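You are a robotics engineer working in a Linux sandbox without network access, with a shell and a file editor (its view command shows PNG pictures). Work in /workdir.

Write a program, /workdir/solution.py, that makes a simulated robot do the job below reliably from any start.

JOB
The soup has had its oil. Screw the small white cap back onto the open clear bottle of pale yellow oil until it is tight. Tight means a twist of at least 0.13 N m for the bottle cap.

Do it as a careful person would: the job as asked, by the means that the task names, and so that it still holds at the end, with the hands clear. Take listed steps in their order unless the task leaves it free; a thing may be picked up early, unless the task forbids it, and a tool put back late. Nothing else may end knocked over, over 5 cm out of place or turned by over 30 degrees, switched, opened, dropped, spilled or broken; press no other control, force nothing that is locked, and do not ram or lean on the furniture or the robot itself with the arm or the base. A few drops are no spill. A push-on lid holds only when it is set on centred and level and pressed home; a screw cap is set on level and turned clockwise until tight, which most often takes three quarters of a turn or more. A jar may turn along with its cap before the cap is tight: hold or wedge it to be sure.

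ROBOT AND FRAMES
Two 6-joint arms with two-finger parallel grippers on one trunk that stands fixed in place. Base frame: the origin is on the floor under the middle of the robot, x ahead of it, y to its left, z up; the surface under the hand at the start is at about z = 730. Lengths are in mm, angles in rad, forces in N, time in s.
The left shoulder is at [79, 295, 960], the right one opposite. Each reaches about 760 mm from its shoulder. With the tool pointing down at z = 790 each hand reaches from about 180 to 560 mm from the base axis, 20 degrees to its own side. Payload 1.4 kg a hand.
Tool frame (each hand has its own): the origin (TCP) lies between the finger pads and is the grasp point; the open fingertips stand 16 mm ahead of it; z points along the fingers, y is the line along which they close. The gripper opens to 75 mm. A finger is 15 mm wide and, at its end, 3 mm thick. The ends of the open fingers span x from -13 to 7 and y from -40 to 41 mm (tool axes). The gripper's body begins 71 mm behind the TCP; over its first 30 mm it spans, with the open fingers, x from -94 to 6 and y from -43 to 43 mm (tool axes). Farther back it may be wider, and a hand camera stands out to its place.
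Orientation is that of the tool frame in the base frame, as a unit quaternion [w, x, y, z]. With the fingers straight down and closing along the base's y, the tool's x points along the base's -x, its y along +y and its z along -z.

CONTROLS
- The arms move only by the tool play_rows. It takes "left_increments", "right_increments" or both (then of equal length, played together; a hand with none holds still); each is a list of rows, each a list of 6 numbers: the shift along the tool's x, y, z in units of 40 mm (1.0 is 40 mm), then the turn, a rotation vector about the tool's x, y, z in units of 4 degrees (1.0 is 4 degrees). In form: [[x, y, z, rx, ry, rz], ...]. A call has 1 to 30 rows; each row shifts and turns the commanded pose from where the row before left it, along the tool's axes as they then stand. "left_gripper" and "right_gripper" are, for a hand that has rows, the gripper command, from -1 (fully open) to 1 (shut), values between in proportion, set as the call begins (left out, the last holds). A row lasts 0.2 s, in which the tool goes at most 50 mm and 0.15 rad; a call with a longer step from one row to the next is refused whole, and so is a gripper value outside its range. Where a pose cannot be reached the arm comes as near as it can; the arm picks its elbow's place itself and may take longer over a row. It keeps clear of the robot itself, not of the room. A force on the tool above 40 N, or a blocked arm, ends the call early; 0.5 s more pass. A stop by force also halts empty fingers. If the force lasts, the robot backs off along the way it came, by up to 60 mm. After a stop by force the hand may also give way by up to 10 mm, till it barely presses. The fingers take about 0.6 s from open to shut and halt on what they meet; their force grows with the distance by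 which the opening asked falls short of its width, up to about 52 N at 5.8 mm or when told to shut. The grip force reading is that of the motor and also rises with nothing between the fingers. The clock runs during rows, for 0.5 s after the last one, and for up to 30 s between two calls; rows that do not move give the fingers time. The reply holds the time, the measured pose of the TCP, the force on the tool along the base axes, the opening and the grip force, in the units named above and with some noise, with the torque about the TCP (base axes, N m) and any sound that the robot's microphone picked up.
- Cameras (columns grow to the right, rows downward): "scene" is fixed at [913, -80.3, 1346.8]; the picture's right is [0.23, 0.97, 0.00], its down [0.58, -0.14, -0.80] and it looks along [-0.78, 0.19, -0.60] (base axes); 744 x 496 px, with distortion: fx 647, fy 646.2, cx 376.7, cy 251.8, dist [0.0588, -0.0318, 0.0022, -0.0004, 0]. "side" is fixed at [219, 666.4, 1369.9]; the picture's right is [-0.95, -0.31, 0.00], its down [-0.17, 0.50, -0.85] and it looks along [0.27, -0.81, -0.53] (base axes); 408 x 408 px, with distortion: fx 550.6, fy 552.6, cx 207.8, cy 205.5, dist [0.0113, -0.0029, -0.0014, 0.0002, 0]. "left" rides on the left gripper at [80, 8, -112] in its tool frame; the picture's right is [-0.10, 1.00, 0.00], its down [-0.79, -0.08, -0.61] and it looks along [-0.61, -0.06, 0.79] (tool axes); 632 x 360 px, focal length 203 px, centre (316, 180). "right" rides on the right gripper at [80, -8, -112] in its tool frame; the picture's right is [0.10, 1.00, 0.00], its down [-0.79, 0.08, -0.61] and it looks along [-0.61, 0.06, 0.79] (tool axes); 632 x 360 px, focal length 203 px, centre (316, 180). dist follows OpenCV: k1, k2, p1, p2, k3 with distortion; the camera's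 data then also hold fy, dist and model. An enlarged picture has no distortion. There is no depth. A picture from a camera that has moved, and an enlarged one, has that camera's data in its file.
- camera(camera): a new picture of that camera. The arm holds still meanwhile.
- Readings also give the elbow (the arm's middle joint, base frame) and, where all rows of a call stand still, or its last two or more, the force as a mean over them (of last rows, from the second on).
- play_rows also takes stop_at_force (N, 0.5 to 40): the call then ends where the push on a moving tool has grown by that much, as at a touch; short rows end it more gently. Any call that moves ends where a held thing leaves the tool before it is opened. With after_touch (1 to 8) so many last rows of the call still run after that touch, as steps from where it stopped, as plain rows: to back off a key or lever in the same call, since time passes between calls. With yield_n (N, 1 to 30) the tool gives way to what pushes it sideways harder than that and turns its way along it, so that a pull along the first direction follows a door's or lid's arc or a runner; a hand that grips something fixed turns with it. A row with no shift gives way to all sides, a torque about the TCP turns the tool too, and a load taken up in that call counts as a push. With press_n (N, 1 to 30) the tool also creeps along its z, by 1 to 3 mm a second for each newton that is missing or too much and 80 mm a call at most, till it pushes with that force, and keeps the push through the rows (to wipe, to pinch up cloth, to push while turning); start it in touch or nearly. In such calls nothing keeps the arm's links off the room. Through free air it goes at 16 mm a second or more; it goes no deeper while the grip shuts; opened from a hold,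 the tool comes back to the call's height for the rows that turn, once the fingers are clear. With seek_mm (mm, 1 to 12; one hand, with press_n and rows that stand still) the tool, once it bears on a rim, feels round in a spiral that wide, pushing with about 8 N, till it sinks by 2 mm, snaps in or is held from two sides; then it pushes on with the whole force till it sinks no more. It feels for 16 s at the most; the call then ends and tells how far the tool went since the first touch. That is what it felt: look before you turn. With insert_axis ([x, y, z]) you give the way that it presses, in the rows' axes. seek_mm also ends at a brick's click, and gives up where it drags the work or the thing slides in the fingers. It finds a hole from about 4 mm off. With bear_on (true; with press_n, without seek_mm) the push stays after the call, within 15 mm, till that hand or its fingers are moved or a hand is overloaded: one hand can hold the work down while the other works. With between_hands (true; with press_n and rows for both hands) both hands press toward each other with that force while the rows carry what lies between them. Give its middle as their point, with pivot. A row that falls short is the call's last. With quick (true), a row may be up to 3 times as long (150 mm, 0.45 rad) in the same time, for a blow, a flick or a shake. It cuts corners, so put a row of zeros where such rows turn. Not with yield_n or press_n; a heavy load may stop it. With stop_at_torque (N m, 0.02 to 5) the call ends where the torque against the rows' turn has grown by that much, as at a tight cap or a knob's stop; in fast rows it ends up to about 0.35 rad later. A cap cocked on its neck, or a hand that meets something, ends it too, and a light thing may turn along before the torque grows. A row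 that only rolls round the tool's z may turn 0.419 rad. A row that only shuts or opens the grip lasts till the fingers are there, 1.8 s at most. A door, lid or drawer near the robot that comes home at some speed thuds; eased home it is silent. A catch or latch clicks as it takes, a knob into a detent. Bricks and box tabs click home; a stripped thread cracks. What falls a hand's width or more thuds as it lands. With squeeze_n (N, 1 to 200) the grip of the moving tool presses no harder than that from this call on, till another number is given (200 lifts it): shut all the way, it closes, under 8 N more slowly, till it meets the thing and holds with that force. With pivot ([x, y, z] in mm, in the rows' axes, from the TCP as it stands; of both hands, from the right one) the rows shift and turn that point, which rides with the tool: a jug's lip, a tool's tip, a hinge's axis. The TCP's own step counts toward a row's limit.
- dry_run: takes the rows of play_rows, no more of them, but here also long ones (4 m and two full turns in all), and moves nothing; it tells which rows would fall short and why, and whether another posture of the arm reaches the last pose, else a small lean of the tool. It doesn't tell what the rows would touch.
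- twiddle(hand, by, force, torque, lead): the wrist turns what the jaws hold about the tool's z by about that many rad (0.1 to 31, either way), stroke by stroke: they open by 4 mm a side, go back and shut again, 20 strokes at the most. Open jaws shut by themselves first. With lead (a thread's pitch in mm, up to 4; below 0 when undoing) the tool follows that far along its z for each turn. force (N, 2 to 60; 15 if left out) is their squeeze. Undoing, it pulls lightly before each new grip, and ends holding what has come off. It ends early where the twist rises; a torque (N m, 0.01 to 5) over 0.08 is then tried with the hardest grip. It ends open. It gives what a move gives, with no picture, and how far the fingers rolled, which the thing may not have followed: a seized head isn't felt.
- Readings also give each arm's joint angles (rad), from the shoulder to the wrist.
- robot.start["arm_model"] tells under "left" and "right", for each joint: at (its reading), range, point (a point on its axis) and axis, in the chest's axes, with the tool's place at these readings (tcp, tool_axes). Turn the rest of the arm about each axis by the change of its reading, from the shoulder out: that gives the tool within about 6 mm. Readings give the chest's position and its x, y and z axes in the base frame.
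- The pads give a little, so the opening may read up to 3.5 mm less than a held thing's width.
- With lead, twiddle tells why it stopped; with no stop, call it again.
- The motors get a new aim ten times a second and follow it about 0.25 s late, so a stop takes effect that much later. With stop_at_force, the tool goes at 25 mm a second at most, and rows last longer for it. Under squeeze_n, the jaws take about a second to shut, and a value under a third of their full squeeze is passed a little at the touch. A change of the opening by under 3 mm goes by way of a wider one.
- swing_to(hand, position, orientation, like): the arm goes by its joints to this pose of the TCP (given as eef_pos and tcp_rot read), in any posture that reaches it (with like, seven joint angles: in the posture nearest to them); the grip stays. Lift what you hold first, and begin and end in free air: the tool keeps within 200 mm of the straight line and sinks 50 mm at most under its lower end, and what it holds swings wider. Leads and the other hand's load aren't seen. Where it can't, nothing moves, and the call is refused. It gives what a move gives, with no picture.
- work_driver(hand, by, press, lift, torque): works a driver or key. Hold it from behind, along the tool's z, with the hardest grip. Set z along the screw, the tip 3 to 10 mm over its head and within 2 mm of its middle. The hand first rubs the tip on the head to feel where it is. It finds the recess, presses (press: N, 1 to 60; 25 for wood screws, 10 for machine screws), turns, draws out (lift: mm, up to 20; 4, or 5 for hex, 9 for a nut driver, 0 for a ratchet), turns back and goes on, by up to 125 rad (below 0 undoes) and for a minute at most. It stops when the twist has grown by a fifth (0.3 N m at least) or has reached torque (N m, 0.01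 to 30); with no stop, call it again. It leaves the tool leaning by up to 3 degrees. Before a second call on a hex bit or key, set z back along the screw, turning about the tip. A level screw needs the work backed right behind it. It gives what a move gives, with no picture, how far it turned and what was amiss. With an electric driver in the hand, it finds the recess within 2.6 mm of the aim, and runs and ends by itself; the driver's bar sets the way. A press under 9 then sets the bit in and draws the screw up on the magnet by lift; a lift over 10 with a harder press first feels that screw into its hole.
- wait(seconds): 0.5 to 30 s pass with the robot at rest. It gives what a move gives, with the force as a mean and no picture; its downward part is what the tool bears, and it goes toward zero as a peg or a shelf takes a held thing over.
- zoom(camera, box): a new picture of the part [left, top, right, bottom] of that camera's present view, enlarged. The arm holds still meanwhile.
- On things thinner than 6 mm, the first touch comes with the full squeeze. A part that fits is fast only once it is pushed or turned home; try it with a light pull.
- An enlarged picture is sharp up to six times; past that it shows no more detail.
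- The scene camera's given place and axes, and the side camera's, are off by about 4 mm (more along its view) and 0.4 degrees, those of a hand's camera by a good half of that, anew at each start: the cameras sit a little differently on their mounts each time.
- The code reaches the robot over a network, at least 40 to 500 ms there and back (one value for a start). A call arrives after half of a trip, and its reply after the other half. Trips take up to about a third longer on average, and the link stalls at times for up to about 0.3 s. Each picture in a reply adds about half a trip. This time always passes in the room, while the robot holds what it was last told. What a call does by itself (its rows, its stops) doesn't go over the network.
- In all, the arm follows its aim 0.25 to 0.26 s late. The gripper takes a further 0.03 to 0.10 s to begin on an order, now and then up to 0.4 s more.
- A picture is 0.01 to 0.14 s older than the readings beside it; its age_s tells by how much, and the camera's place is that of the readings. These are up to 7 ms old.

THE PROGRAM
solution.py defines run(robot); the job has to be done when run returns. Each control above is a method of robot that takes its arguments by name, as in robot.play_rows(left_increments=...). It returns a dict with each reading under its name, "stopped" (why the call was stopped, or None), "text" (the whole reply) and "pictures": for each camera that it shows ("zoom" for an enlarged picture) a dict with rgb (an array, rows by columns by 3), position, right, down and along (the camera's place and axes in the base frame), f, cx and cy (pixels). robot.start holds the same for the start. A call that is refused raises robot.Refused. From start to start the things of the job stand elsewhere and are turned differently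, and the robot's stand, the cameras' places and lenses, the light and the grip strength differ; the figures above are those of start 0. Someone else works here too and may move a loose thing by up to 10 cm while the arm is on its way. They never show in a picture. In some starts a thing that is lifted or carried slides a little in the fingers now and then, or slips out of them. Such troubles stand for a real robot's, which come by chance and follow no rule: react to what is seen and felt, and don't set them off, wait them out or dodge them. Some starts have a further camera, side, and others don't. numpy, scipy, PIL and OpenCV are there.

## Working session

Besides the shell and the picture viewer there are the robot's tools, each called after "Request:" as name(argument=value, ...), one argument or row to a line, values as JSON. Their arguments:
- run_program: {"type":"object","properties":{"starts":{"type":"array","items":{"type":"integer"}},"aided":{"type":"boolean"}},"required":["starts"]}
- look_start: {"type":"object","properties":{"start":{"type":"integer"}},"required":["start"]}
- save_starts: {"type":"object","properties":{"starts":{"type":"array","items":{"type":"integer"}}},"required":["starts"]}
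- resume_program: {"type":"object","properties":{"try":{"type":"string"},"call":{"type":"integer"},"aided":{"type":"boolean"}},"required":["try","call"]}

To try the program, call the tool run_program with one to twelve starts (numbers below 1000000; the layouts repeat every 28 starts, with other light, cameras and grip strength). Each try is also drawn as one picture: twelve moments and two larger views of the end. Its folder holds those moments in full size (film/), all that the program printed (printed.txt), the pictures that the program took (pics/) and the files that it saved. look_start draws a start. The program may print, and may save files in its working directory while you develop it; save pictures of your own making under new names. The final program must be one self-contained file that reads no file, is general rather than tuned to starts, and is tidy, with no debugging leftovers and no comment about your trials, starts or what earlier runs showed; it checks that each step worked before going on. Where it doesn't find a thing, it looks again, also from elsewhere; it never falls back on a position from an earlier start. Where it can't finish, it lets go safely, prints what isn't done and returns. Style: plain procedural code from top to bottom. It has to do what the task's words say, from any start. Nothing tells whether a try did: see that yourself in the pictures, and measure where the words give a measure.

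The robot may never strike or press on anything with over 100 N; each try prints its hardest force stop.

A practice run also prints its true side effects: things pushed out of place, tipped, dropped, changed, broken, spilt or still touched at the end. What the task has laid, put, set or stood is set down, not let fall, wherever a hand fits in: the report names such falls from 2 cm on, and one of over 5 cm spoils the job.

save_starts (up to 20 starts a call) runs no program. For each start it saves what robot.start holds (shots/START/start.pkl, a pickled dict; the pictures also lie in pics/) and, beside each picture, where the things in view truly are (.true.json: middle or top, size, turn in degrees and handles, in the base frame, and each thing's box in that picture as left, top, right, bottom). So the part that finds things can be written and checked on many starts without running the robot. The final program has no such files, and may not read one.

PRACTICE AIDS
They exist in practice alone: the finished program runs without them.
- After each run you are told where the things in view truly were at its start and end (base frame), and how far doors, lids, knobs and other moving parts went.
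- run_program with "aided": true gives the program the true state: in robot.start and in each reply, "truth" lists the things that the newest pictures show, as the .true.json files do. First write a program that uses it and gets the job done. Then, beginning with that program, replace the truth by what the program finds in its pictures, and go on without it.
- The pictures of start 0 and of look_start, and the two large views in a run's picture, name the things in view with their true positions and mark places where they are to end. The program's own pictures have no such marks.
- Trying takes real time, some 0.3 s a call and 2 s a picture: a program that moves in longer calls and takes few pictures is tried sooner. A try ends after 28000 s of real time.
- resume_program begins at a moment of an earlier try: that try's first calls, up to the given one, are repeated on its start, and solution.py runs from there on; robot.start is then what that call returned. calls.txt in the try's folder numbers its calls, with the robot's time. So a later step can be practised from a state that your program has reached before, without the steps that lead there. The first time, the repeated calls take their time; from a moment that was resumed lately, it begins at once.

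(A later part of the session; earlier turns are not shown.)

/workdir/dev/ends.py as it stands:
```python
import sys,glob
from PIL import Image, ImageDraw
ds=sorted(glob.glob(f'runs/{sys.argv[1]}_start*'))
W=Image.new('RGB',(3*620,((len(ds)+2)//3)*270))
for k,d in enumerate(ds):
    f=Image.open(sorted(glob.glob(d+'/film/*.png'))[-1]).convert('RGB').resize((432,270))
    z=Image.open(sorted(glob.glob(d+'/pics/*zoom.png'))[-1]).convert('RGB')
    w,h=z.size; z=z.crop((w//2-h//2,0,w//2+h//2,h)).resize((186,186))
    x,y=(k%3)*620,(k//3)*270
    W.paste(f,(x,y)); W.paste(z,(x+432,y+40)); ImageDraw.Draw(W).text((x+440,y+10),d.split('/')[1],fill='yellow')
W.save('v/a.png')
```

View /workdir/v/a.png

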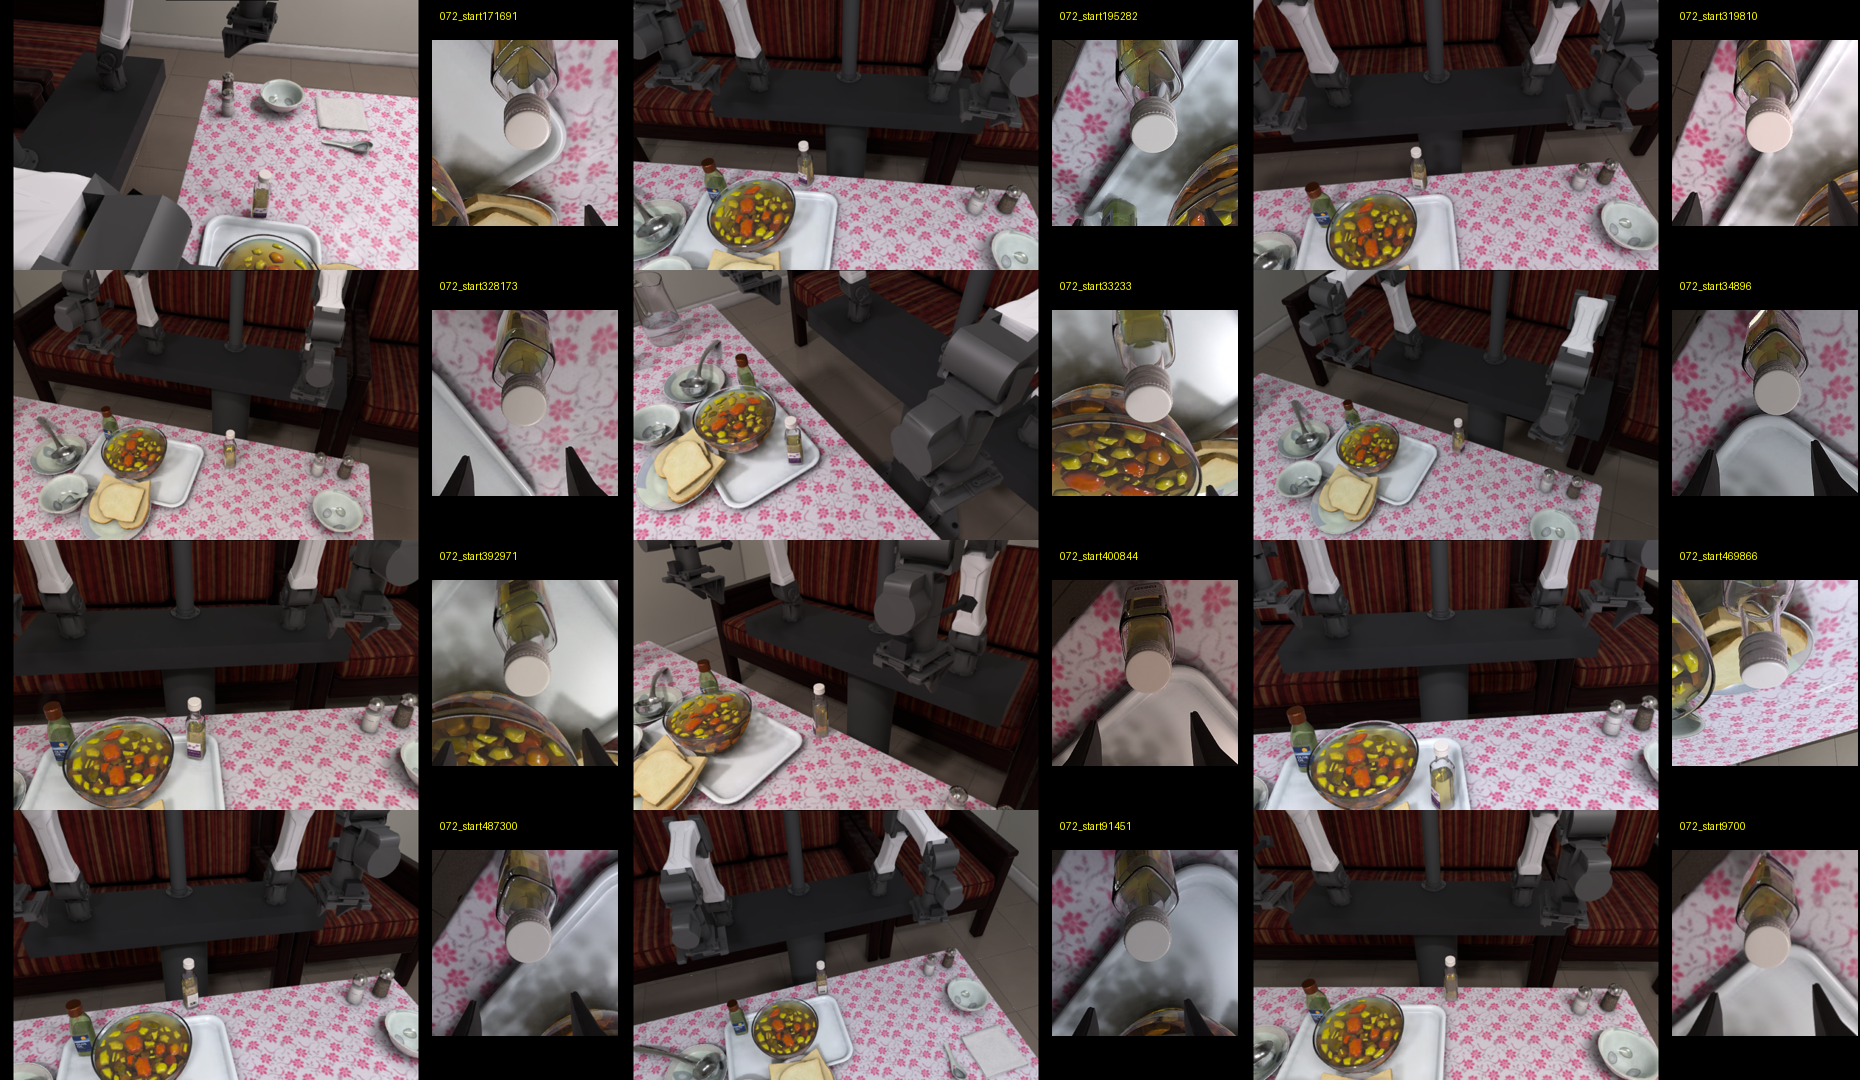

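View /workdir/v/b.png

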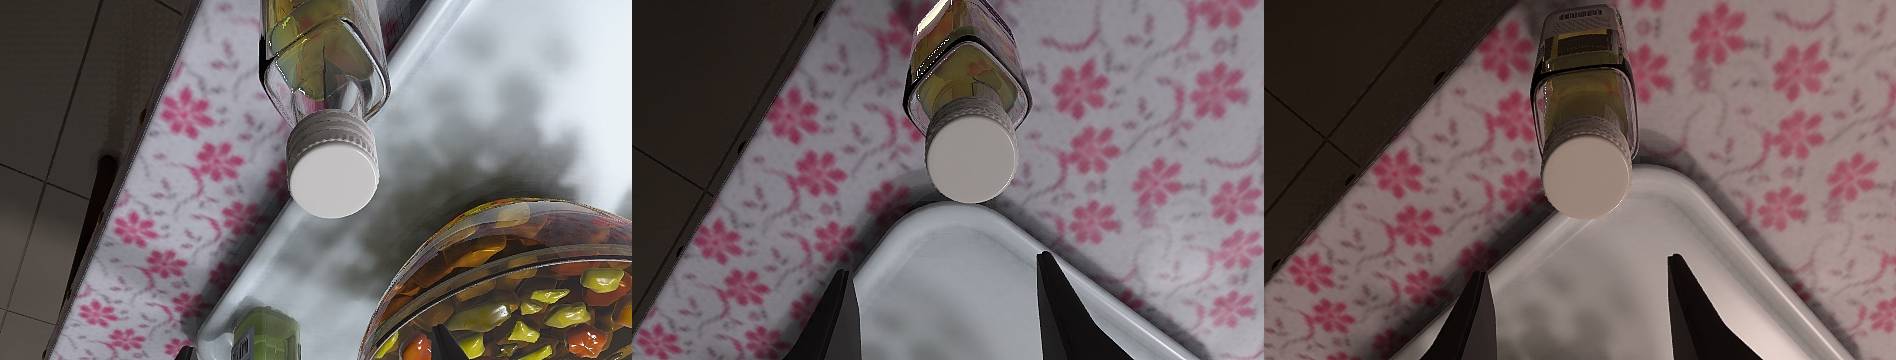

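```bash
cd /workdir; python3 - <<'EOF'
import glob
used = {int(p.split('start')[1].split('_')[0]) for p in glob.glob('runs/*_start*')}
s = [225532, 503237, 744498, 611255, 380107, 907734, 152684, 733097, 58469, 846731, 274834, 529955]
print([(x % 28, x in used) for x in s])
EOF
```

```text
[(20, False), (21, False), (6, False), (15, False), (7, False), (2, False), (0, False), (1, False), (5, False), (11, False), (14, False), (27, False)]
```

Request:
run_program(
  starts=[225532,503237,744498,611255,380107,907734,152684,733097,58469,846731,274834,529955],
)

```text
start 225532: the program ran to its end; ended at 246 s after 132 calls; force stops 0; side effects: none; picture: runs/073_start225532/film.png
truly, at the start (base frame, mm): almond oil bottle middle [371.0, 105.0, 802.0], turned -148.0 degrees; onion piece middle [443.0, 224.0, 823.0], turned 135.0 degrees; marrow piece middle [460.0, 259.0, 825.0], turned 135.0 degrees; cabbage piece middle [445.0, 199.0, 825.0], turned 135.0 degrees; pumpkin piece middle [472.0, 243.0, 822.0], turned 135.0 degrees; onion piece middle [466.0, 211.0, 823.0], turned 135.0 degrees; green pepper piece middle [454.0, 168.0, 824.0], turned 135.0 degrees; cabbage piece middle [472.0, 189.0, 825.0], turned 135.0 degrees; tomato piece middle [489.0, 220.0, 822.0], turned 135.0 degrees; green pepper piece middle [483.0, 181.0, 825.0], turned 135.0 degrees; marrow piece middle [509.0, 267.0, 824.0], turned 135.0 degrees; marrow piece middle [492.0, 195.0, 825.0], turned 135.0 degrees; marrow piece middle [476.0, 161.0, 823.0], turned 135.0 degrees; green pepper piece middle [510.0, 236.0, 825.0], turned 135.0 degrees; bottle cap middle [354.0, 410.0, 738.0], turned 135.0 degrees; cabbage piece middle [512.0, 221.0, 826.0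], turned 135.0 degrees
truly, at the end (base frame, mm): almond oil bottle middle [372.0, 107.0, 802.0], turned -127.0 degrees; marrow piece middle [460.0, 259.0, 825.0], turned 135.0 degrees; onion piece middle [442.0, 224.0, 823.0], turned 131.0 degrees; pumpkin piece middle [472.0, 243.0, 822.0], turned 135.0 degrees; cabbage piece middle [445.0, 199.0, 825.0], turned 135.0 degrees; onion piece middle [466.0, 211.0, 823.0], turned 135.0 degrees; onion piece middle [453.0, 190.0, 825.0], turned 135.0 degrees; marrow piece middle [509.0, 267.0, 824.0], turned 135.0 degrees; tomato piece middle [489.0, 220.0, 822.0], turned 135.0 degrees; cabbage piece middle [472.0, 189.0, 825.0], turned 135.0 degrees; green pepper piece middle [510.0, 236.0, 825.0], turned 135.0 degrees; marrow piece middle [518.0, 249.0, 823.0], turned 135.0 degrees; bottle cap middle [372.0, 107.0, 870.0], turned -71.0 degrees; green pepper piece middle [454.0, 168.0, 824.0], turned 135.0 degrees; cabbage piece middle [512.0, 221.0, 826.0], turned 135.0 degrees; marrow piece middle [492.0, 195.0, 825.0], turned 135.0 degrees
The cap is on and tight: 0.32 N m after 284 degrees.

start 503237: the program ran to its end; ended at 435 s after 213 calls; force stops 0; side effects: none; picture: runs/073_start503237/film.png
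truly, at the start (base frame, mm): almond oil bottle middle [494.0, -78.0, 805.0], turned 9.0 degrees; green pepper piece middle [439.0, -202.0, 824.0], turned 90.0 degrees; marrow piece middle [450.0, -223.0, 823.0], turned 90.0 degrees; tomato piece middle [434.0, -244.0, 821.0], turned 90.0 degrees; cabbage piece middle [468.0, -200.0, 825.0], turned 90.0 degrees; marrow piece middle [448.0, -281.0, 824.0], turned 90.0 degrees; pumpkin piece middle [506.0, -162.0, 822.0], turned 90.0 degrees; tomato piece middle [501.0, -190.0, 822.0], turned 90.0 degrees; tomato piece middle [478.0, -242.0, 820.0], turned 90.0 degrees; bottle cap middle [403.0, -355.0, 867.0], turned 87.0 degrees; onion piece middle [476.0, -278.0, 823.0], turned 90.0 degrees; salt shaker middle [360.0, 320.0, 774.0], turned 100.0 degrees; tomato piece middle [517.0, -247.0, 824.0], turned 90.0 degrees; glass serving bowl middle [493.0, -222.0, 786.0], turned 90.0 degrees; marrow piece middle [543.0, -190.0, 823.0], turned 90.0 degrees; marrow piece middle [549.0, -171.0, 824.0], turned 90.0 degrees
truly, at the end (base frame, mm): almond oil bottle middle [489.0, -83.0, 805.0], turned 10.0 degrees; bottle cap middle [403.0, -355.0, 867.0], turned 87.0 degrees; marrow piece middle [411.0, -241.0, 825.0], turned 90.0 degrees; marrow piece middle [448.0, -281.0, 824.0], turned 90.0 degrees; salt shaker middle [360.0, 320.0, 774.0], turned 100.0 degrees; olive oil bottle middle [403.0, -355.0, 804.0], turned 87.0 degrees; marrow piece middle [466.0, -301.0, 825.0], turned 90.0 degrees; tomato piece middle [434.0, -244.0, 821.0], turned 90.0 degrees; onion piece middle [476.0, -278.0, 823.0], turned 90.0 degrees; pepper shaker middle [350.0, 400.0, 774.0], turned 70.0 degrees; marrow piece middle [450.0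, -223.0, 823.0], turned 90.0 degrees; green pepper piece middle [439.0, -202.0, 824.0], turned 90.0 degrees; marrow piece middle [500.0, -296.0, 822.0], turned 90.0 degrees; tomato piece middle [478.0, -242.0, 820.0], turned 90.0 degrees; cabbage piece middle [505.0, -278.0, 826.0], turned 90.0 degrees; green pepper piece middle [470.0, -214.0, 825.0], turned 90.0 degrees
Trouble: the left hand was stopped on its way: stopped in row 7 (left hand): the held thing left the tool; the commanded pose is now the measured one
The cap is on and tight: 0.37 N m after 278 degrees.

start 744498: the program ran to its end; ended at 372 s after 194 calls; force stops 0; side effects: none; picture: runs/073_start744498/film.png
truly, at the start (base frame, mm): almond oil bottle middle [474.0, 31.0, 802.0], turned 103.0 degrees; salt shaker middle [410.0, 370.0, 774.0], turned 100.0 degrees; green pepper piece middle [489.0, -152.0, 824.0], turned 90.0 degrees; cabbage piece middle [505.0, -124.0, 825.0], turned 90.0 degrees; tomato piece middle [484.0, -195.0, 821.0], turned 90.0 degrees; marrow piece middle [500.0, -173.0, 823.0], turned 90.0 degrees; onion piece middle [521.0, -105.0, 823.0], turned 90.0 degrees; cabbage piece middle [518.0, -150.0, 825.0], turned 90.0 degrees; bottle cap middle [452.0, -306.0, 867.0], turned 87.0 degrees; onion piece middle [528.0, -130.0, 823.0], turned 90.0 degrees; marrow piece middle [498.0, -231.0, 824.0], turned 90.0 degrees; marrow piece middle [536.0, -160.0, 825.0], turned 90.0 degrees; pepper shaker middle [400.0, 450.0, 774.0], turned 70.0 degrees; tomato piece middle [528.0, -193.0, 820.0], turned 90.0 degrees; tomato piece middle [551.0, -140.0, 822.0], turned 90.0 degrees; marrow piece middle [558.0, -92.0, 825.0], turned 90.0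 degrees
truly, at the end (base frame, mm): almond oil bottle middle [477.0, 39.0, 802.0], turned 103.0 degrees; bottle cap middle [452.0, -306.0, 867.0], turned 87.0 degrees; salt shaker middle [410.0, 370.0, 774.0], turned 100.0 degrees; olive oil bottle middle [452.0, -306.0, 804.0], turned 87.0 degrees; marrow piece middle [498.0, -231.0, 824.0], turned 90.0 degrees; pepper shaker middle [400.0, 450.0, 774.0], turned 70.0 degrees; tomato piece middle [484.0, -195.0, 821.0], turned 90.0 degrees; onion piece middle [526.0, -228.0, 823.0], turned 90.0 degrees; marrow piece middle [500.0, -173.0, 823.0], turned 90.0 degrees; marrow piece middle [550.0, -246.0, 822.0], turned 90.0 degrees; green pepper piece middle [489.0, -152.0, 824.0], turned 90.0 degrees; tomato piece middle [528.0, -193.0, 820.0], turned 90.0 degrees; bottle cap middle [477.0, 39.0, 870.0], turned -100.0 degrees; cabbage piece middle [518.0, -150.0, 825.0], turned 90.0 degrees; onion piece middle [504.0, -136.0, 825.0], turned 90.0 degrees; marrow piece middle [536.0, -160.0, 825.0], turned 90.0 degrees
The cap is on and tight: 0.45 N m after 278 degrees.

start 611255: the program ran to its end; ended at 379 s after 195 calls; force stops 0; side effects: none; picture: runs/073_start611255/film.png
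truly, at the start (base frame, mm): almond oil bottle middle [550.0, 93.0, 802.0], turned -41.0 degrees; marrow piece middle [511.0, -141.0, 825.0], turned 90.0 degrees; green pepper piece middle [539.0, -102.0, 824.0], turned 90.0 degrees; salt shaker middle [460.0, 420.0, 774.0], turned 100.0 degrees; tomato piece middle [534.0, -144.0, 821.0], turned 90.0 degrees; cabbage piece middle [555.0, -74.0, 825.0], turned 90.0 degrees; marrow piece middle [550.0, -123.0, 823.0], turned 90.0 degrees; bottle cap middle [503.0, -255.0, 867.0], turned 87.0 degrees; onion piece middle [571.0, -55.0, 823.0], turned 90.0 degrees; cabbage piece middle [568.0, -100.0, 825.0], turned 90.0 degrees; green pepper piece middle [570.0, -114.0, 825.0], turned 90.0 degrees; onion piece middle [578.0, -80.0, 823.0], turned 90.0 degrees; marrow piece middle [548.0, -181.0, 824.0], turned 90.0 degrees; marrow piece middle [586.0, -110.0, 825.0], turned 90.0 degrees; tomato piece middle [578.0, -142.0, 820.0], turned 90.0 degrees; tomato piece middle [601.0, -90.0, 822.0], turned 90.0 degrees
truly, at the end (base frame, mm): almond oil bottle middle [547.0, 105.0, 802.0], turned -40.0 degrees; bottle cap middle [503.0, -255.0, 867.0], turned 87.0 degrees; salt shaker middle [460.0, 420.0, 774.0], turned 100.0 degrees; olive oil bottle middle [503.0, -255.0, 804.0], turned 87.0 degrees; bottle cap middle [547.0, 105.0, 870.0], turned -62.0 degrees; pepper shaker middle [450.0, 500.0, 774.0], turned 70.0 degrees; marrow piece middle [511.0, -141.0, 825.0], turned 90.0 degrees; marrow piece middle [548.0, -181.0, 824.0], turned 90.0 degrees; marrow piece middle [566.0, -201.0, 825.0], turned 90.0 degrees; tomato piece middle [534.0, -144.0, 821.0], turned 90.0 degrees; onion piece middle [576.0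, -178.0, 823.0], turned 90.0 degrees; marrow piece middle [600.0, -196.0, 822.0], turned 90.0 degrees; marrow piece middle [550.0, -123.0, 823.0], turned 90.0 degrees; steel ladle middle [555.0, -448.0, 742.0], turned -126.0 degrees; green pepper piece middle [539.0, -102.0, 824.0], turned 90.0 degrees; cabbage piece middle [605.0, -178.0, 826.0], turned 90.0 degrees
The cap is on and tight: 0.30 N m after 278 degrees.

start 380107: the program ran to its end; ended at 359 s after 215 calls; force stops 0; side effects: none; picture: runs/073_start380107/film.png
truly, at the start (base frame, mm): almond oil bottle middle [530.0, -76.0, 805.0], turned 15.0 degrees; marrow piece middle [411.0, -241.0, 825.0], turned 90.0 degrees; green pepper piece middle [439.0, -202.0, 824.0], turned 90.0 degrees; cabbage piece middle [455.0, -174.0, 825.0], turned 90.0 degrees; tomato piece middle [434.0, -245.0, 821.0], turned 90.0 degrees; marrow piece middle [450.0, -223.0, 823.0], turned 90.0 degrees; cabbage piece middle [468.0, -200.0, 825.0], turned 90.0 degrees; onion piece middle [471.0, -155.0, 823.0], turned 90.0 degrees; onion piece middle [478.0, -180.0, 823.0], turned 90.0 degrees; bottle cap middle [402.0, -356.0, 867.0], turned 87.0 degrees; marrow piece middle [486.0, -210.0, 825.0], turned 90.0 degrees; marrow piece middle [448.0, -281.0, 824.0], turned 90.0 degrees; tomato piece middle [478.0, -243.0, 820.0], turned 90.0 degrees; tomato piece middle [501.0, -190.0, 822.0], turned 90.0 degrees; marrow piece middle [508.0, -142.0, 825.0], turned 90.0 degrees; pumpkin piece middle [506.0, -162.0, 822.0], turned 90.0 degrees
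truly, at the end (base frame, mm): almond oil bottle middle [542.0, -86.0, 805.0], turned 16.0 degrees; bottle cap middle [402.0, -356.0, 867.0], turned 87.0 degrees; marrow piece middle [411.0, -241.0, 825.0], turned 90.0 degrees; marrow piece middle [448.0, -281.0, 824.0], turned 90.0 degrees; olive oil bottle middle [402.0, -356.0, 804.0], turned 87.0 degrees; marrow piece middle [466.0, -301.0, 825.0], turned 90.0 degrees; salt shaker middle [360.0, 320.0, 774.0], turned 100.0 degrees; tomato piece middle [434.0, -245.0, 821.0], turned 90.0 degrees; onion piece middle [476.0, -278.0, 823.0], turned 90.0 degrees; marrow piece middle [450.0, -223.0, 823.0], turned 90.0 degrees; pepper shaker middle [350.0, 400.0, 774.0], turned 70.0 degrees; green pepper piece middle [439.0, -202.0, 824.0], turned 90.0 degrees; marrow piece middle [500.0, -296.0, 822.0], turned 90.0 degrees; tomato piece middle [478.0, -243.0, 820.0], turned 90.0 degrees; cabbage piece middle [505.0, -278.0, 826.0], turned 90.0 degrees; green pepper piece middle [470.0, -214.0, 825.0], turned 90.0 degrees
The cap is on and tight: 0.29 N m after 278 degrees.

start 907734: the program ran to its end; ended at 403 s after 220 calls; force stops 0; side effects: none; picture: runs/073_start907734/film.png
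truly, at the start (base frame, mm): almond oil bottle middle [501.0, 11.0, 805.0], turned 143.0 degrees; green pepper piece middle [489.0, -102.0, 824.0], turned 90.0 degrees; tomato piece middle [484.0, -145.0, 821.0], turned 90.0 degrees; salt shaker middle [410.0, 420.0, 774.0], turned 100.0 degrees; marrow piece middle [500.0, -123.0, 823.0], turned 90.0 degrees; bottle cap middle [452.0, -256.0, 867.0], turned 87.0 degrees; cabbage piece middle [518.0, -100.0, 825.0], turned 90.0 degrees; marrow piece middle [498.0, -181.0, 824.0], turned 90.0 degrees; tomato piece middle [528.0, -143.0, 820.0], turned 90.0 degrees; onion piece middle [526.0, -178.0, 823.0], turned 90.0 degrees; tomato piece middle [551.0, -90.0, 822.0], turned 90.0 degrees; olive oil bottle middle [452.0, -256.0, 804.0], turned 87.0 degrees; pumpkin piece middle [556.0, -62.0, 822.0], turned 90.0 degrees; pepper shaker middle [400.0, 500.0, 774.0], turned 70.0 degrees; glass serving bowl middle [543.0, -122.0, 786.0], turned 90.0 degrees; tomato piece middle [567.0, -147.0, 824.0], turned 90.0 degrees
truly, at the end (base frame, mm): almond oil bottle middle [501.0, 16.0, 805.0], turned 137.0 degrees; bottle cap middle [452.0, -256.0, 867.0], turned 87.0 degrees; salt shaker middle [410.0, 420.0, 774.0], turned 100.0 degrees; olive oil bottle middle [452.0, -256.0, 804.0], turned 87.0 degrees; marrow piece middle [516.0, -201.0, 825.0], turned 90.0 degrees; marrow piece middle [498.0, -181.0, 824.0], turned 90.0 degrees; pepper shaker middle [400.0, 500.0, 774.0], turned 70.0 degrees; marrow piece middle [461.0, -141.0, 825.0], turned 90.0 degrees; tomato piece middle [484.0, -145.0, 821.0], turned 90.0 degrees; onion piece middle [526.0, -178.0, 823.0], turned 90.0 degrees; marrow piece middle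 [550.0, -196.0, 822.0], turned 90.0 degrees; cabbage piece middle [555.0, -178.0, 826.0], turned 90.0 degrees; steel ladle middle [504.0, -449.0, 742.0], turned -126.0 degrees; marrow piece middle [500.0, -123.0, 823.0], turned 90.0 degrees; cabbage piece middle [556.0, -171.0, 826.0], turned 90.0 degrees; tomato piece middle [528.0, -143.0, 820.0], turned 90.0 degrees
The cap is on and tight: 0.31 N m after 281 degrees.

start 152684: the program ran to its end; ended at 272 s after 132 calls; force stops 0; side effects: none; picture: runs/073_start152684/film.png
truly, at the start (base frame, mm): almond oil bottle middle [328.0, 46.0, 802.0], turned 109.0 degrees; green pepper piece middle [439.0, -152.0, 824.0], turned 90.0 degrees; cabbage piece middle [455.0, -124.0, 825.0], turned 90.0 degrees; salt shaker middle [360.0, 370.0, 774.0], turned 100.0 degrees; tomato piece middle [434.0, -194.0, 821.0], turned 90.0 degrees; marrow piece middle [450.0, -173.0, 823.0], turned 90.0 degrees; onion piece middle [471.0, -105.0, 823.0], turned 90.0 degrees; cabbage piece middle [468.0, -150.0, 825.0], turned 90.0 degrees; onion piece middle [478.0, -130.0, 823.0], turned 90.0 degrees; marrow piece middle [486.0, -160.0, 825.0], turned 90.0 degrees; marrow piece middle [448.0, -231.0, 824.0], turned 90.0 degrees; bottle cap middle [403.0, -305.0, 867.0], turned 87.0 degrees; marrow piece middle [508.0, -92.0, 825.0], turned 90.0 degrees; tomato piece middle [478.0, -192.0, 820.0], turned 90.0 degrees; pumpkin piece middle [506.0, -112.0, 822.0], turned 90.0 degrees; tomato piece middle [501.0, -140.0, 822.0], turned 90.0 degrees
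truly, at the end (base frame, mm): almond oil bottle middle [328.0, 51.0, 802.0], turned 90.0 degrees; bottle cap middle [403.0, -305.0, 867.0], turned 87.0 degrees; olive oil bottle middle [403.0, -305.0, 804.0], turned 87.0 degrees; salt shaker middle [360.0, 370.0, 774.0], turned 100.0 degrees; marrow piece middle [466.0, -251.0, 825.0], turned 90.0 degrees; marrow piece middle [448.0, -231.0, 824.0], turned 90.0 degrees; tomato piece middle [434.0, -194.0, 821.0], turned 90.0 degrees; onion piece middle [476.0, -228.0, 823.0], turned 90.0 degrees; pepper shaker middle [350.0, 450.0, 774.0], turned 70.0 degrees; marrow piece middle [500.0, -246.0, 822.0], turned 90.0 degrees; cabbage piece middle [505.0, -228.0, 826.0], turned 90.0 degrees; marrow piece middle [450.0, -173.0, 823.0], turned 90.0 degrees; tomato piece middle [478.0, -192.0, 820.0], turned 90.0 degrees; green pepper piece middle [439.0, -152.0, 824.0], turned 90.0 degrees; bottle cap middle [328.0, 51.0, 870.0], turned -4.0 degrees; tomato piece middle [517.0, -197.0, 824.0], turned 90.0 degrees
The cap is on and tight: 0.29 N m after 295 degrees.

start 733097: the program ran to its end; ended at 277 s after 151 calls; force stops 0; side effects: none; picture: runs/073_start733097/film.png
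truly, at the start (base frame, mm): almond oil bottle middle [394.0, 6.0, 802.0], turned -35.0 degrees; green pepper piece middle [489.0, -152.0, 824.0], turned 90.0 degrees; cabbage piece middle [505.0, -124.0, 825.0], turned 90.0 degrees; tomato piece middle [484.0, -195.0, 821.0], turned 90.0 degrees; marrow piece middle [500.0, -173.0, 823.0], turned 90.0 degrees; cabbage piece middle [518.0, -150.0, 825.0], turned 90.0 degrees; onion piece middle [521.0, -105.0, 823.0], turned 90.0 degrees; bottle cap middle [452.0, -306.0, 867.0], turned 87.0 degrees; onion piece middle [528.0, -130.0, 823.0], turned 90.0 degrees; marrow piece middle [498.0, -231.0, 824.0], turned 90.0 degrees; marrow piece middle [536.0, -160.0, 825.0], turned 90.0 degrees; tomato piece middle [528.0, -193.0, 820.0], turned 90.0 degrees; tomato piece middle [551.0, -140.0, 822.0], turned 90.0 degrees; marrow piece middle [558.0, -92.0, 825.0], turned 90.0 degrees; pumpkin piece middle [556.0, -112.0, 822.0], turned 90.0 degrees; onion piece middle [526.0, -228.0, 823.0], turned 90.0 degrees
truly, at the end (base frame, mm): almond oil bottle middle [391.0, 8.0, 802.0], turned -35.0 degrees; bottle cap middle [452.0, -306.0, 867.0], turned 87.0 degrees; salt shaker middle [410.0, 370.0, 774.0], turned 100.0 degrees; olive oil bottle middle [452.0, -306.0, 804.0], turned 87.0 degrees; pepper shaker middle [400.0, 450.0, 774.0], turned 70.0 degrees; marrow piece middle [498.0, -231.0, 824.0], turned 90.0 degrees; marrow piece middle [516.0, -251.0, 825.0], turned 90.0 degrees; tomato piece middle [484.0, -195.0, 821.0], turned 90.0 degrees; onion piece middle [526.0, -228.0, 823.0], turned 90.0 degrees; marrow piece middle [500.0, -173.0, 823.0], turned 90.0 degrees; marrow piece middle [550.0, -246.0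, 822.0], turned 90.0 degrees; green pepper piece middle [489.0, -152.0, 824.0], turned 90.0 degrees; tomato piece middle [528.0, -193.0, 820.0], turned 90.0 degrees; cabbage piece middle [518.0, -150.0, 825.0], turned 90.0 degrees; bottle cap middle [391.0, 8.0, 870.0], turned -45.0 degrees; marrow piece middle [536.0, -160.0, 825.0], turned 90.0 degrees
The cap is on and tight: 0.29 N m after 278 degrees.

start 58469: the program ran to its end; ended at 276 s after 147 calls; force stops 0; side effects: none; picture: runs/073_start58469/film.png
truly, at the start (base frame, mm): almond oil bottle middle [400.0, 44.0, 802.0], turned -14.0 degrees; green pepper piece middle [439.0, -152.0, 824.0], turned 90.0 degrees; cabbage piece middle [455.0, -124.0, 825.0], turned 90.0 degrees; marrow piece middle [411.0, -191.0, 825.0], turned 90.0 degrees; onion piece middle [454.0, -136.0, 825.0], turned 90.0 degrees; onion piece middle [471.0, -105.0, 823.0], turned 90.0 degrees; marrow piece middle [450.0, -173.0, 823.0], turned 90.0 degrees; cabbage piece middle [468.0, -150.0, 825.0], turned 90.0 degrees; tomato piece middle [434.0, -194.0, 821.0], turned 90.0 degrees; onion piece middle [478.0, -130.0, 823.0], turned 90.0 degrees; green pepper piece middle [470.0, -164.0, 825.0], turned 90.0 degrees; green pepper piece middle [427.0, -222.0, 825.0], turned 90.0 degrees; marrow piece middle [508.0, -92.0, 825.0], turned 90.0 degrees; marrow piece middle [486.0, -160.0, 825.0], turned 90.0 degrees; pumpkin piece middle [506.0, -112.0, 822.0], turned 90.0 degrees; tomato piece middle [501.0, -140.0, 822.0], turned 90.0 degrees
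truly, at the end (base frame, mm): almond oil bottle middle [399.0, 45.0, 802.0], turned -19.0 degrees; bottle cap middle [403.0, -305.0, 867.0], turned 87.0 degrees; olive oil bottle middle [403.0, -305.0, 804.0], turned 87.0 degrees; salt shaker middle [360.0, 370.0, 774.0], turned 100.0 degrees; green pepper piece middle [427.0, -222.0, 825.0], turned 90.0 degrees; marrow piece middle [448.0, -231.0, 824.0], turned 90.0 degrees; marrow piece middle [466.0, -251.0, 825.0], turned 90.0 degrees; marrow piece middle [411.0, -191.0, 825.0], turned 90.0 degrees; tomato piece middle [434.0, -194.0, 821.0], turned 90.0 degrees; onion piece middle [476.0, -228.0, 823.0], turned 90.0 degrees; pepper shaker middle [350.0, 450.0, 774.0], turned 70.0 degrees; marrow piece middle [500.0, -246.0, 822.0], turned 90.0 degrees; cabbage piece middle [505.0, -228.0, 826.0], turned 90.0 degrees; marrow piece middle [450.0, -173.0, 823.0], turned 90.0 degrees; cabbage piece middle [506.0, -221.0, 826.0], turned 90.0 degrees; tomato piece middle [478.0, -192.0, 820.0], turned 90.0 degrees
The cap is on and tight: 0.34 N m after 280 degrees.

start 846731: the program ran to its end; ended at 253 s after 131 calls; force stops 0; side effects: none; picture: runs/073_start846731/film.png
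truly, at the start (base frame, mm): almond oil bottle middle [326.0, -16.0, 802.0], turned 42.0 degrees; marrow piece middle [411.0, -191.0, 825.0], turned 90.0 degrees; green pepper piece middle [439.0, -152.0, 824.0], turned 90.0 degrees; tomato piece middle [434.0, -194.0, 821.0], turned 90.0 degrees; cabbage piece middle [455.0, -124.0, 825.0], turned 90.0 degrees; marrow piece middle [450.0, -173.0, 823.0], turned 90.0 degrees; cabbage piece middle [468.0, -150.0, 825.0], turned 90.0 degrees; bottle cap middle [403.0, -305.0, 867.0], turned 87.0 degrees; green pepper piece middle [470.0, -164.0, 825.0], turned 90.0 degrees; onion piece middle [471.0, -105.0, 823.0], turned 90.0 degrees; marrow piece middle [448.0, -231.0, 824.0], turned 90.0 degrees; onion piece middle [478.0, -130.0, 823.0], turned 90.0 degrees; marrow piece middle [486.0, -160.0, 825.0], turned 90.0 degrees; tomato piece middle [478.0, -192.0, 820.0], turned 90.0 degrees; onion piece middle [476.0, -228.0, 823.0], turned 90.0 degrees; tomato piece middle [501.0, -140.0, 822.0], turned 90.0 degrees
truly, at the end (base frame, mm): almond oil bottle middle [324.0, -8.0, 802.0], turned 62.0 degrees; bottle cap middle [403.0, -305.0, 867.0], turned 87.0 degrees; olive oil bottle middle [403.0, -305.0, 804.0], turned 87.0 degrees; salt shaker middle [360.0, 370.0, 774.0], turned 100.0 degrees; marrow piece middle [448.0, -231.0, 824.0], turned 90.0 degrees; marrow piece middle [466.0, -251.0, 825.0], turned 90.0 degrees; marrow piece middle [411.0, -191.0, 825.0], turned 90.0 degrees; tomato piece middle [434.0, -194.0, 821.0], turned 90.0 degrees; onion piece middle [476.0, -228.0, 823.0], turned 90.0 degrees; pepper shaker middle [350.0, 450.0, 774.0], turned 70.0 degrees; marrow piece middle [500.0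, -246.0, 822.0], turned 90.0 degrees; marrow piece middle [450.0, -173.0, 823.0], turned 90.0 degrees; tomato piece middle [478.0, -192.0, 820.0], turned 90.0 degrees; green pepper piece middle [439.0, -152.0, 824.0], turned 90.0 degrees; green pepper piece middle [470.0, -164.0, 825.0], turned 90.0 degrees; marrow piece middle [538.0, -239.0, 823.0], turned 90.0 degrees
The cap is on and tight: 0.31 N m after 276 degrees.

start 274834: the program ran to its end; ended at 311 s after 157 calls; force stops 0; side effects: none; picture: runs/073_start274834/film.png
truly, at the start (base frame, mm): almond oil bottle middle [394.0, 61.0, 802.0], turned -158.0 degrees; green pepper piece middle [489.0, -102.0, 824.0], turned 90.0 degrees; tomato piece middle [484.0, -145.0, 821.0], turned 90.0 degrees; cabbage piece middle [505.0, -74.0, 825.0], turned 90.0 degrees; marrow piece middle [500.0, -123.0, 823.0], turned 90.0 degrees; bottle cap middle [452.0, -256.0, 867.0], turned 87.0 degrees; salt shaker middle [410.0, 420.0, 774.0], turned 100.0 degrees; cabbage piece middle [518.0, -100.0, 825.0], turned 90.0 degrees; onion piece middle [521.0, -55.0, 823.0], turned 90.0 degrees; marrow piece middle [498.0, -181.0, 824.0], turned 90.0 degrees; onion piece middle [528.0, -80.0, 823.0], turned 90.0 degrees; marrow piece middle [536.0, -110.0, 825.0], turned 90.0 degrees; tomato piece middle [528.0, -143.0, 820.0], turned 90.0 degrees; onion piece middle [526.0, -178.0, 823.0], turned 90.0 degrees; marrow piece middle [516.0, -201.0, 825.0], turned 90.0 degrees; tomato piece middle [551.0, -90.0, 822.0], turned 90.0 degrees
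truly, at the end (base frame, mm): almond oil bottle middle [396.0, 61.0, 802.0], turned -158.0 degrees; bottle cap middle [452.0, -256.0, 867.0], turned 87.0 degrees; salt shaker middle [410.0, 420.0, 774.0], turned 100.0 degrees; olive oil bottle middle [452.0, -256.0, 804.0], turned 87.0 degrees; bottle cap middle [396.0, 61.0, 870.0], turned -91.0 degrees; marrow piece middle [498.0, -181.0, 824.0], turned 90.0 degrees; pepper shaker middle [400.0, 500.0, 774.0], turned 70.0 degrees; marrow piece middle [516.0, -201.0, 825.0], turned 90.0 degrees; tomato piece middle [484.0, -145.0, 821.0], turned 90.0 degrees; onion piece middle [526.0, -178.0, 823.0], turned 90.0 degrees; marrow piece middle [550.0, -196.0, 822.0], turned 90.0 degrees; marrow piece middle [500.0, -123.0, 823.0], turned 90.0 degrees; steel ladle middle [504.0, -449.0, 742.0], turned -126.0 degrees; tomato piece middle [528.0, -143.0, 820.0], turned 90.0 degrees; green pepper piece middle [489.0, -102.0, 824.0], turned 90.0 degrees; marrow piece middle [588.0, -189.0, 823.0], turned 90.0 degrees
The cap is on and tight: 0.49 N m after 278 degrees.

start 529955: the program ran to its end; ended at 271 s after 144 calls; force stops 0; side effects: none; picture: runs/073_start529955/film.png
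truly, at the start (base frame, mm): almond oil bottle middle [404.0, 75.0, 802.0], turned -129.0 degrees; salt shaker middle [410.0, 370.0, 774.0], turned 100.0 degrees; marrow piece middle [461.0, -191.0, 825.0], turned 90.0 degrees; green pepper piece middle [489.0, -152.0, 824.0], turned 90.0 degrees; cabbage piece middle [505.0, -124.0, 825.0], turned 90.0 degrees; onion piece middle [521.0, -105.0, 823.0], turned 90.0 degrees; tomato piece middle [484.0, -195.0, 821.0], turned 90.0 degrees; marrow piece middle [500.0, -173.0, 823.0], turned 90.0 degrees; cabbage piece middle [518.0, -150.0, 825.0], turned 90.0 degrees; pepper shaker middle [400.0, 450.0, 774.0], turned 70.0 degrees; onion piece middle [528.0, -130.0, 823.0], turned 90.0 degrees; marrow piece middle [536.0, -160.0, 825.0], turned 90.0 degrees; marrow piece middle [558.0, -92.0, 825.0], turned 90.0 degrees; marrow piece middle [498.0, -231.0, 824.0], turned 90.0 degrees; pumpkin piece middle [556.0, -112.0, 822.0], turned 90.0 degrees; bottle cap middle [452.0, -306.0, 867.0], turned 87.0 degrees
truly, at the end (base frame, mm): almond oil bottle middle [402.0, 75.0, 802.0], turned -126.0 degrees; bottle cap middle [452.0, -306.0, 867.0], turned 87.0 degrees; salt shaker middle [410.0, 370.0, 774.0], turned 100.0 degrees; olive oil bottle middle [452.0, -306.0, 804.0], turned 87.0 degrees; marrow piece middle [461.0, -191.0, 825.0], turned 90.0 degrees; bottle cap middle [402.0, 75.0, 870.0], turned -88.0 degrees; pepper shaker middle [400.0, 450.0, 774.0], turned 70.0 degrees; marrow piece middle [498.0, -231.0, 824.0], turned 90.0 degrees; marrow piece middle [516.0, -251.0, 825.0], turned 90.0 degrees; tomato piece middle [484.0, -195.0, 821.0], turned 90.0 degrees; onion piece middle [526.0,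 -228.0, 823.0], turned 90.0 degrees; marrow piece middle [500.0, -173.0, 823.0], turned 90.0 degrees; marrow piece middle [550.0, -246.0, 822.0], turned 90.0 degrees; green pepper piece middle [489.0, -152.0, 824.0], turned 90.0 degrees; cabbage piece middle [555.0, -228.0, 826.0], turned 90.0 degrees; tomato piece middle [528.0, -193.0, 820.0], turned 90.0 degrees
The cap is on and tight: 0.34 N m after 276 degrees.
```

```bash
cd /workdir; python3 dev/ends.py 073; cmp solution.py runs/073_start503237/solution.py && echo same
```

```text
same
```

View /workdir/v/a.png

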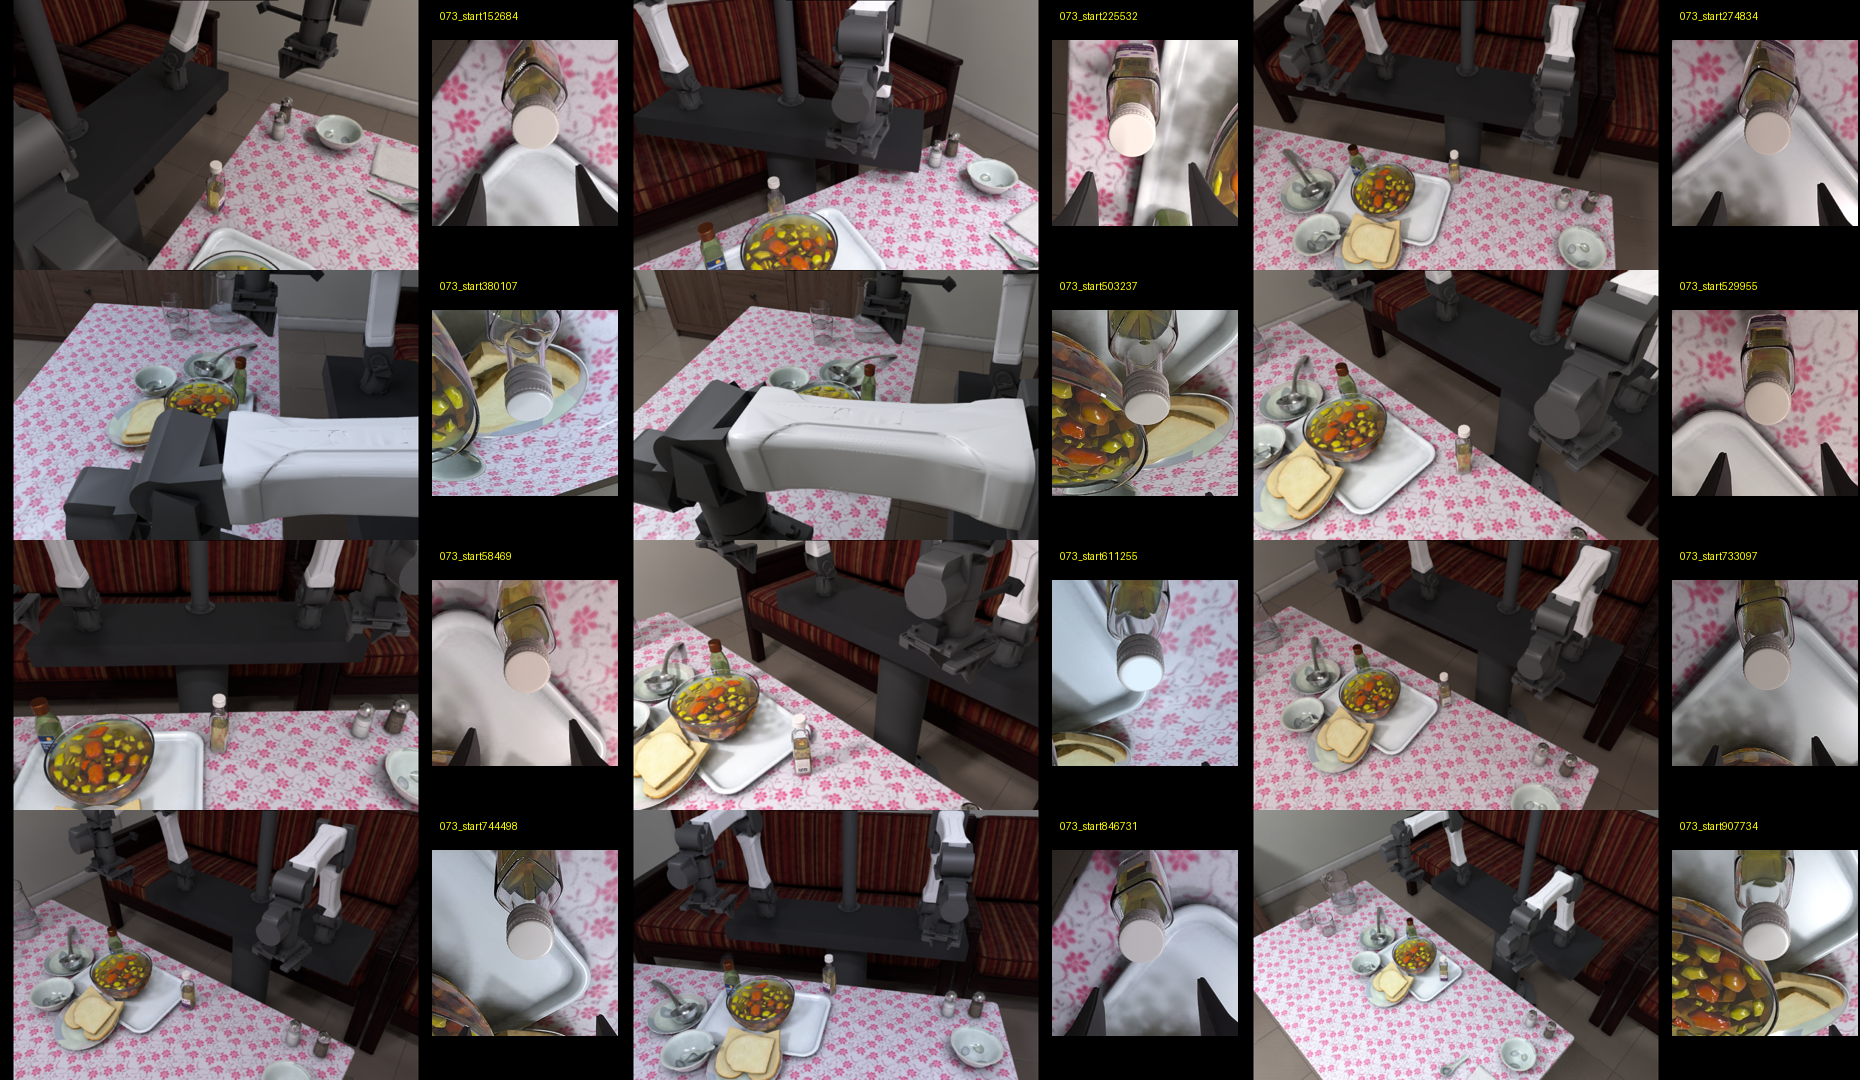

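View /workdir/runs/073_start503237/film.png

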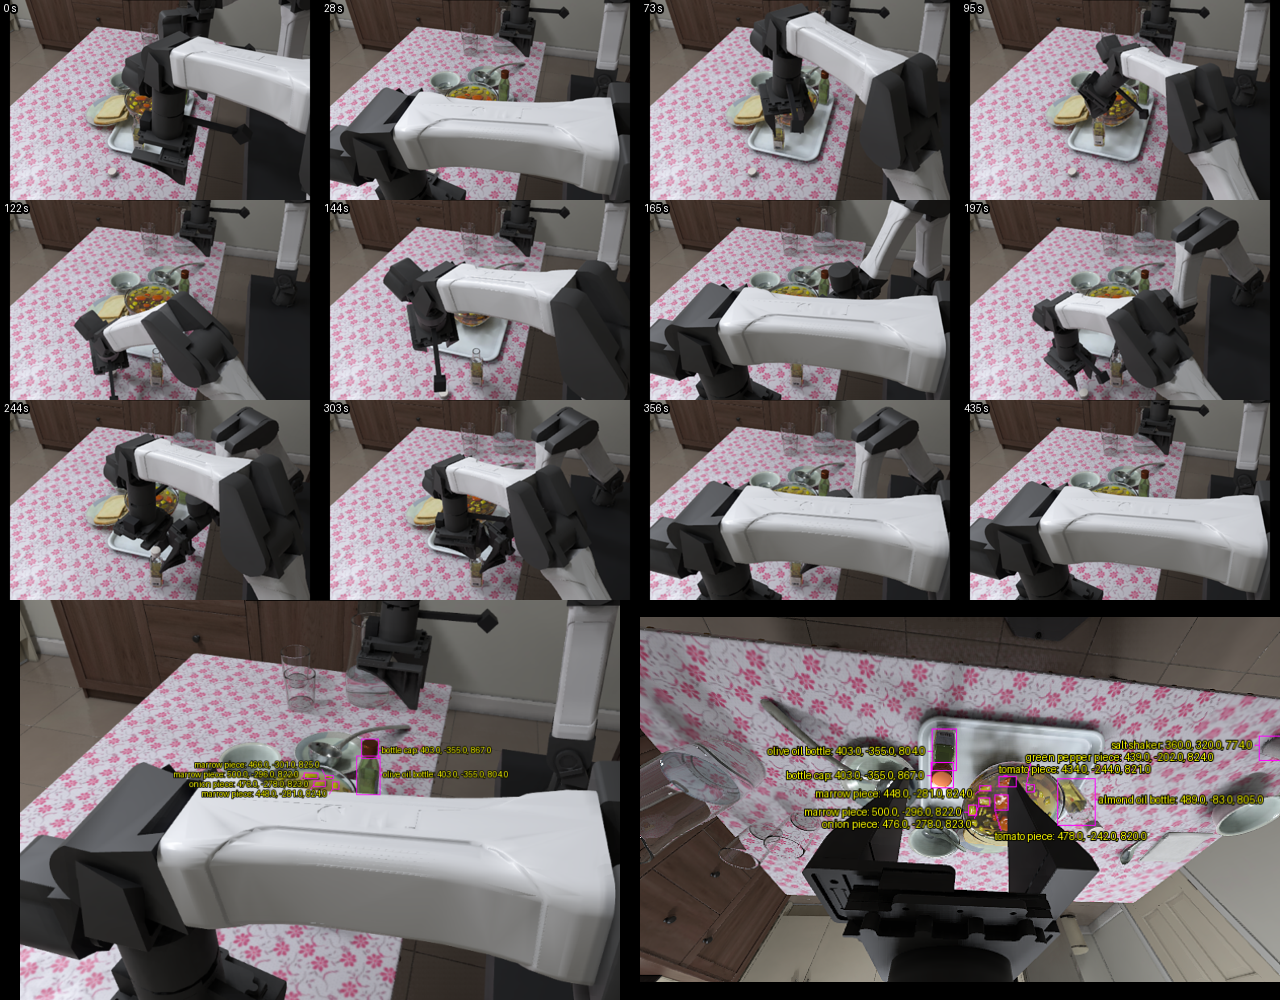

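```bash
cd /workdir; grep -v play_rows runs/073_start503237/calls.txt | tail -28 | tr '\n' ';'; python3 -c "
from PIL import Image; import glob
fs=sorted(glob.glob('runs/073_start503237/pics/*left.png'))[-6:]; print(fs)
m=Image.new('RGB',(632*3,720))
for k,f in enumerate(fs): m.paste(Image.open(f).convert('RGB'),(632*(k%3),360*(k//3)))
m.save('v/b.png')"
```

```text
40 117.4 s camera;41 119.6 s zoom;58 146.8 s camera;59 150.3 s zoom;60 151.1 s camera;63 157.5 s camera;65 162.3 s camera;67 164.9 s camera;77 182.5 s camera;78 186.1 s zoom;82 197.4 s camera;83 200.4 s zoom;96 225.1 s camera;97 229.0 s zoom;98 229.7 s zoom;104 238.7 s swing_to;107 243.2 s swing_to;109 244.7 s camera;110 247.9 s zoom;111 248.6 s zoom;169 344.8 s camera;170 347.5 s zoom;171 348.2 s zoom;178 369.2 s camera;179 372.8 s zoom;183 381.3 s camera;210 426.8 s camera;211 429.4 s zoom;['runs/073_start503237/pics/119_left.png', 'runs/073_start503237/pics/134_left.png', 'runs/073_start503237/pics/200_left.png', 'runs/073_start503237/pics/210_left.png', 'runs/073_start503237/pics/216_left.png', 'runs/073_start503237/pics/245_left.png']
```

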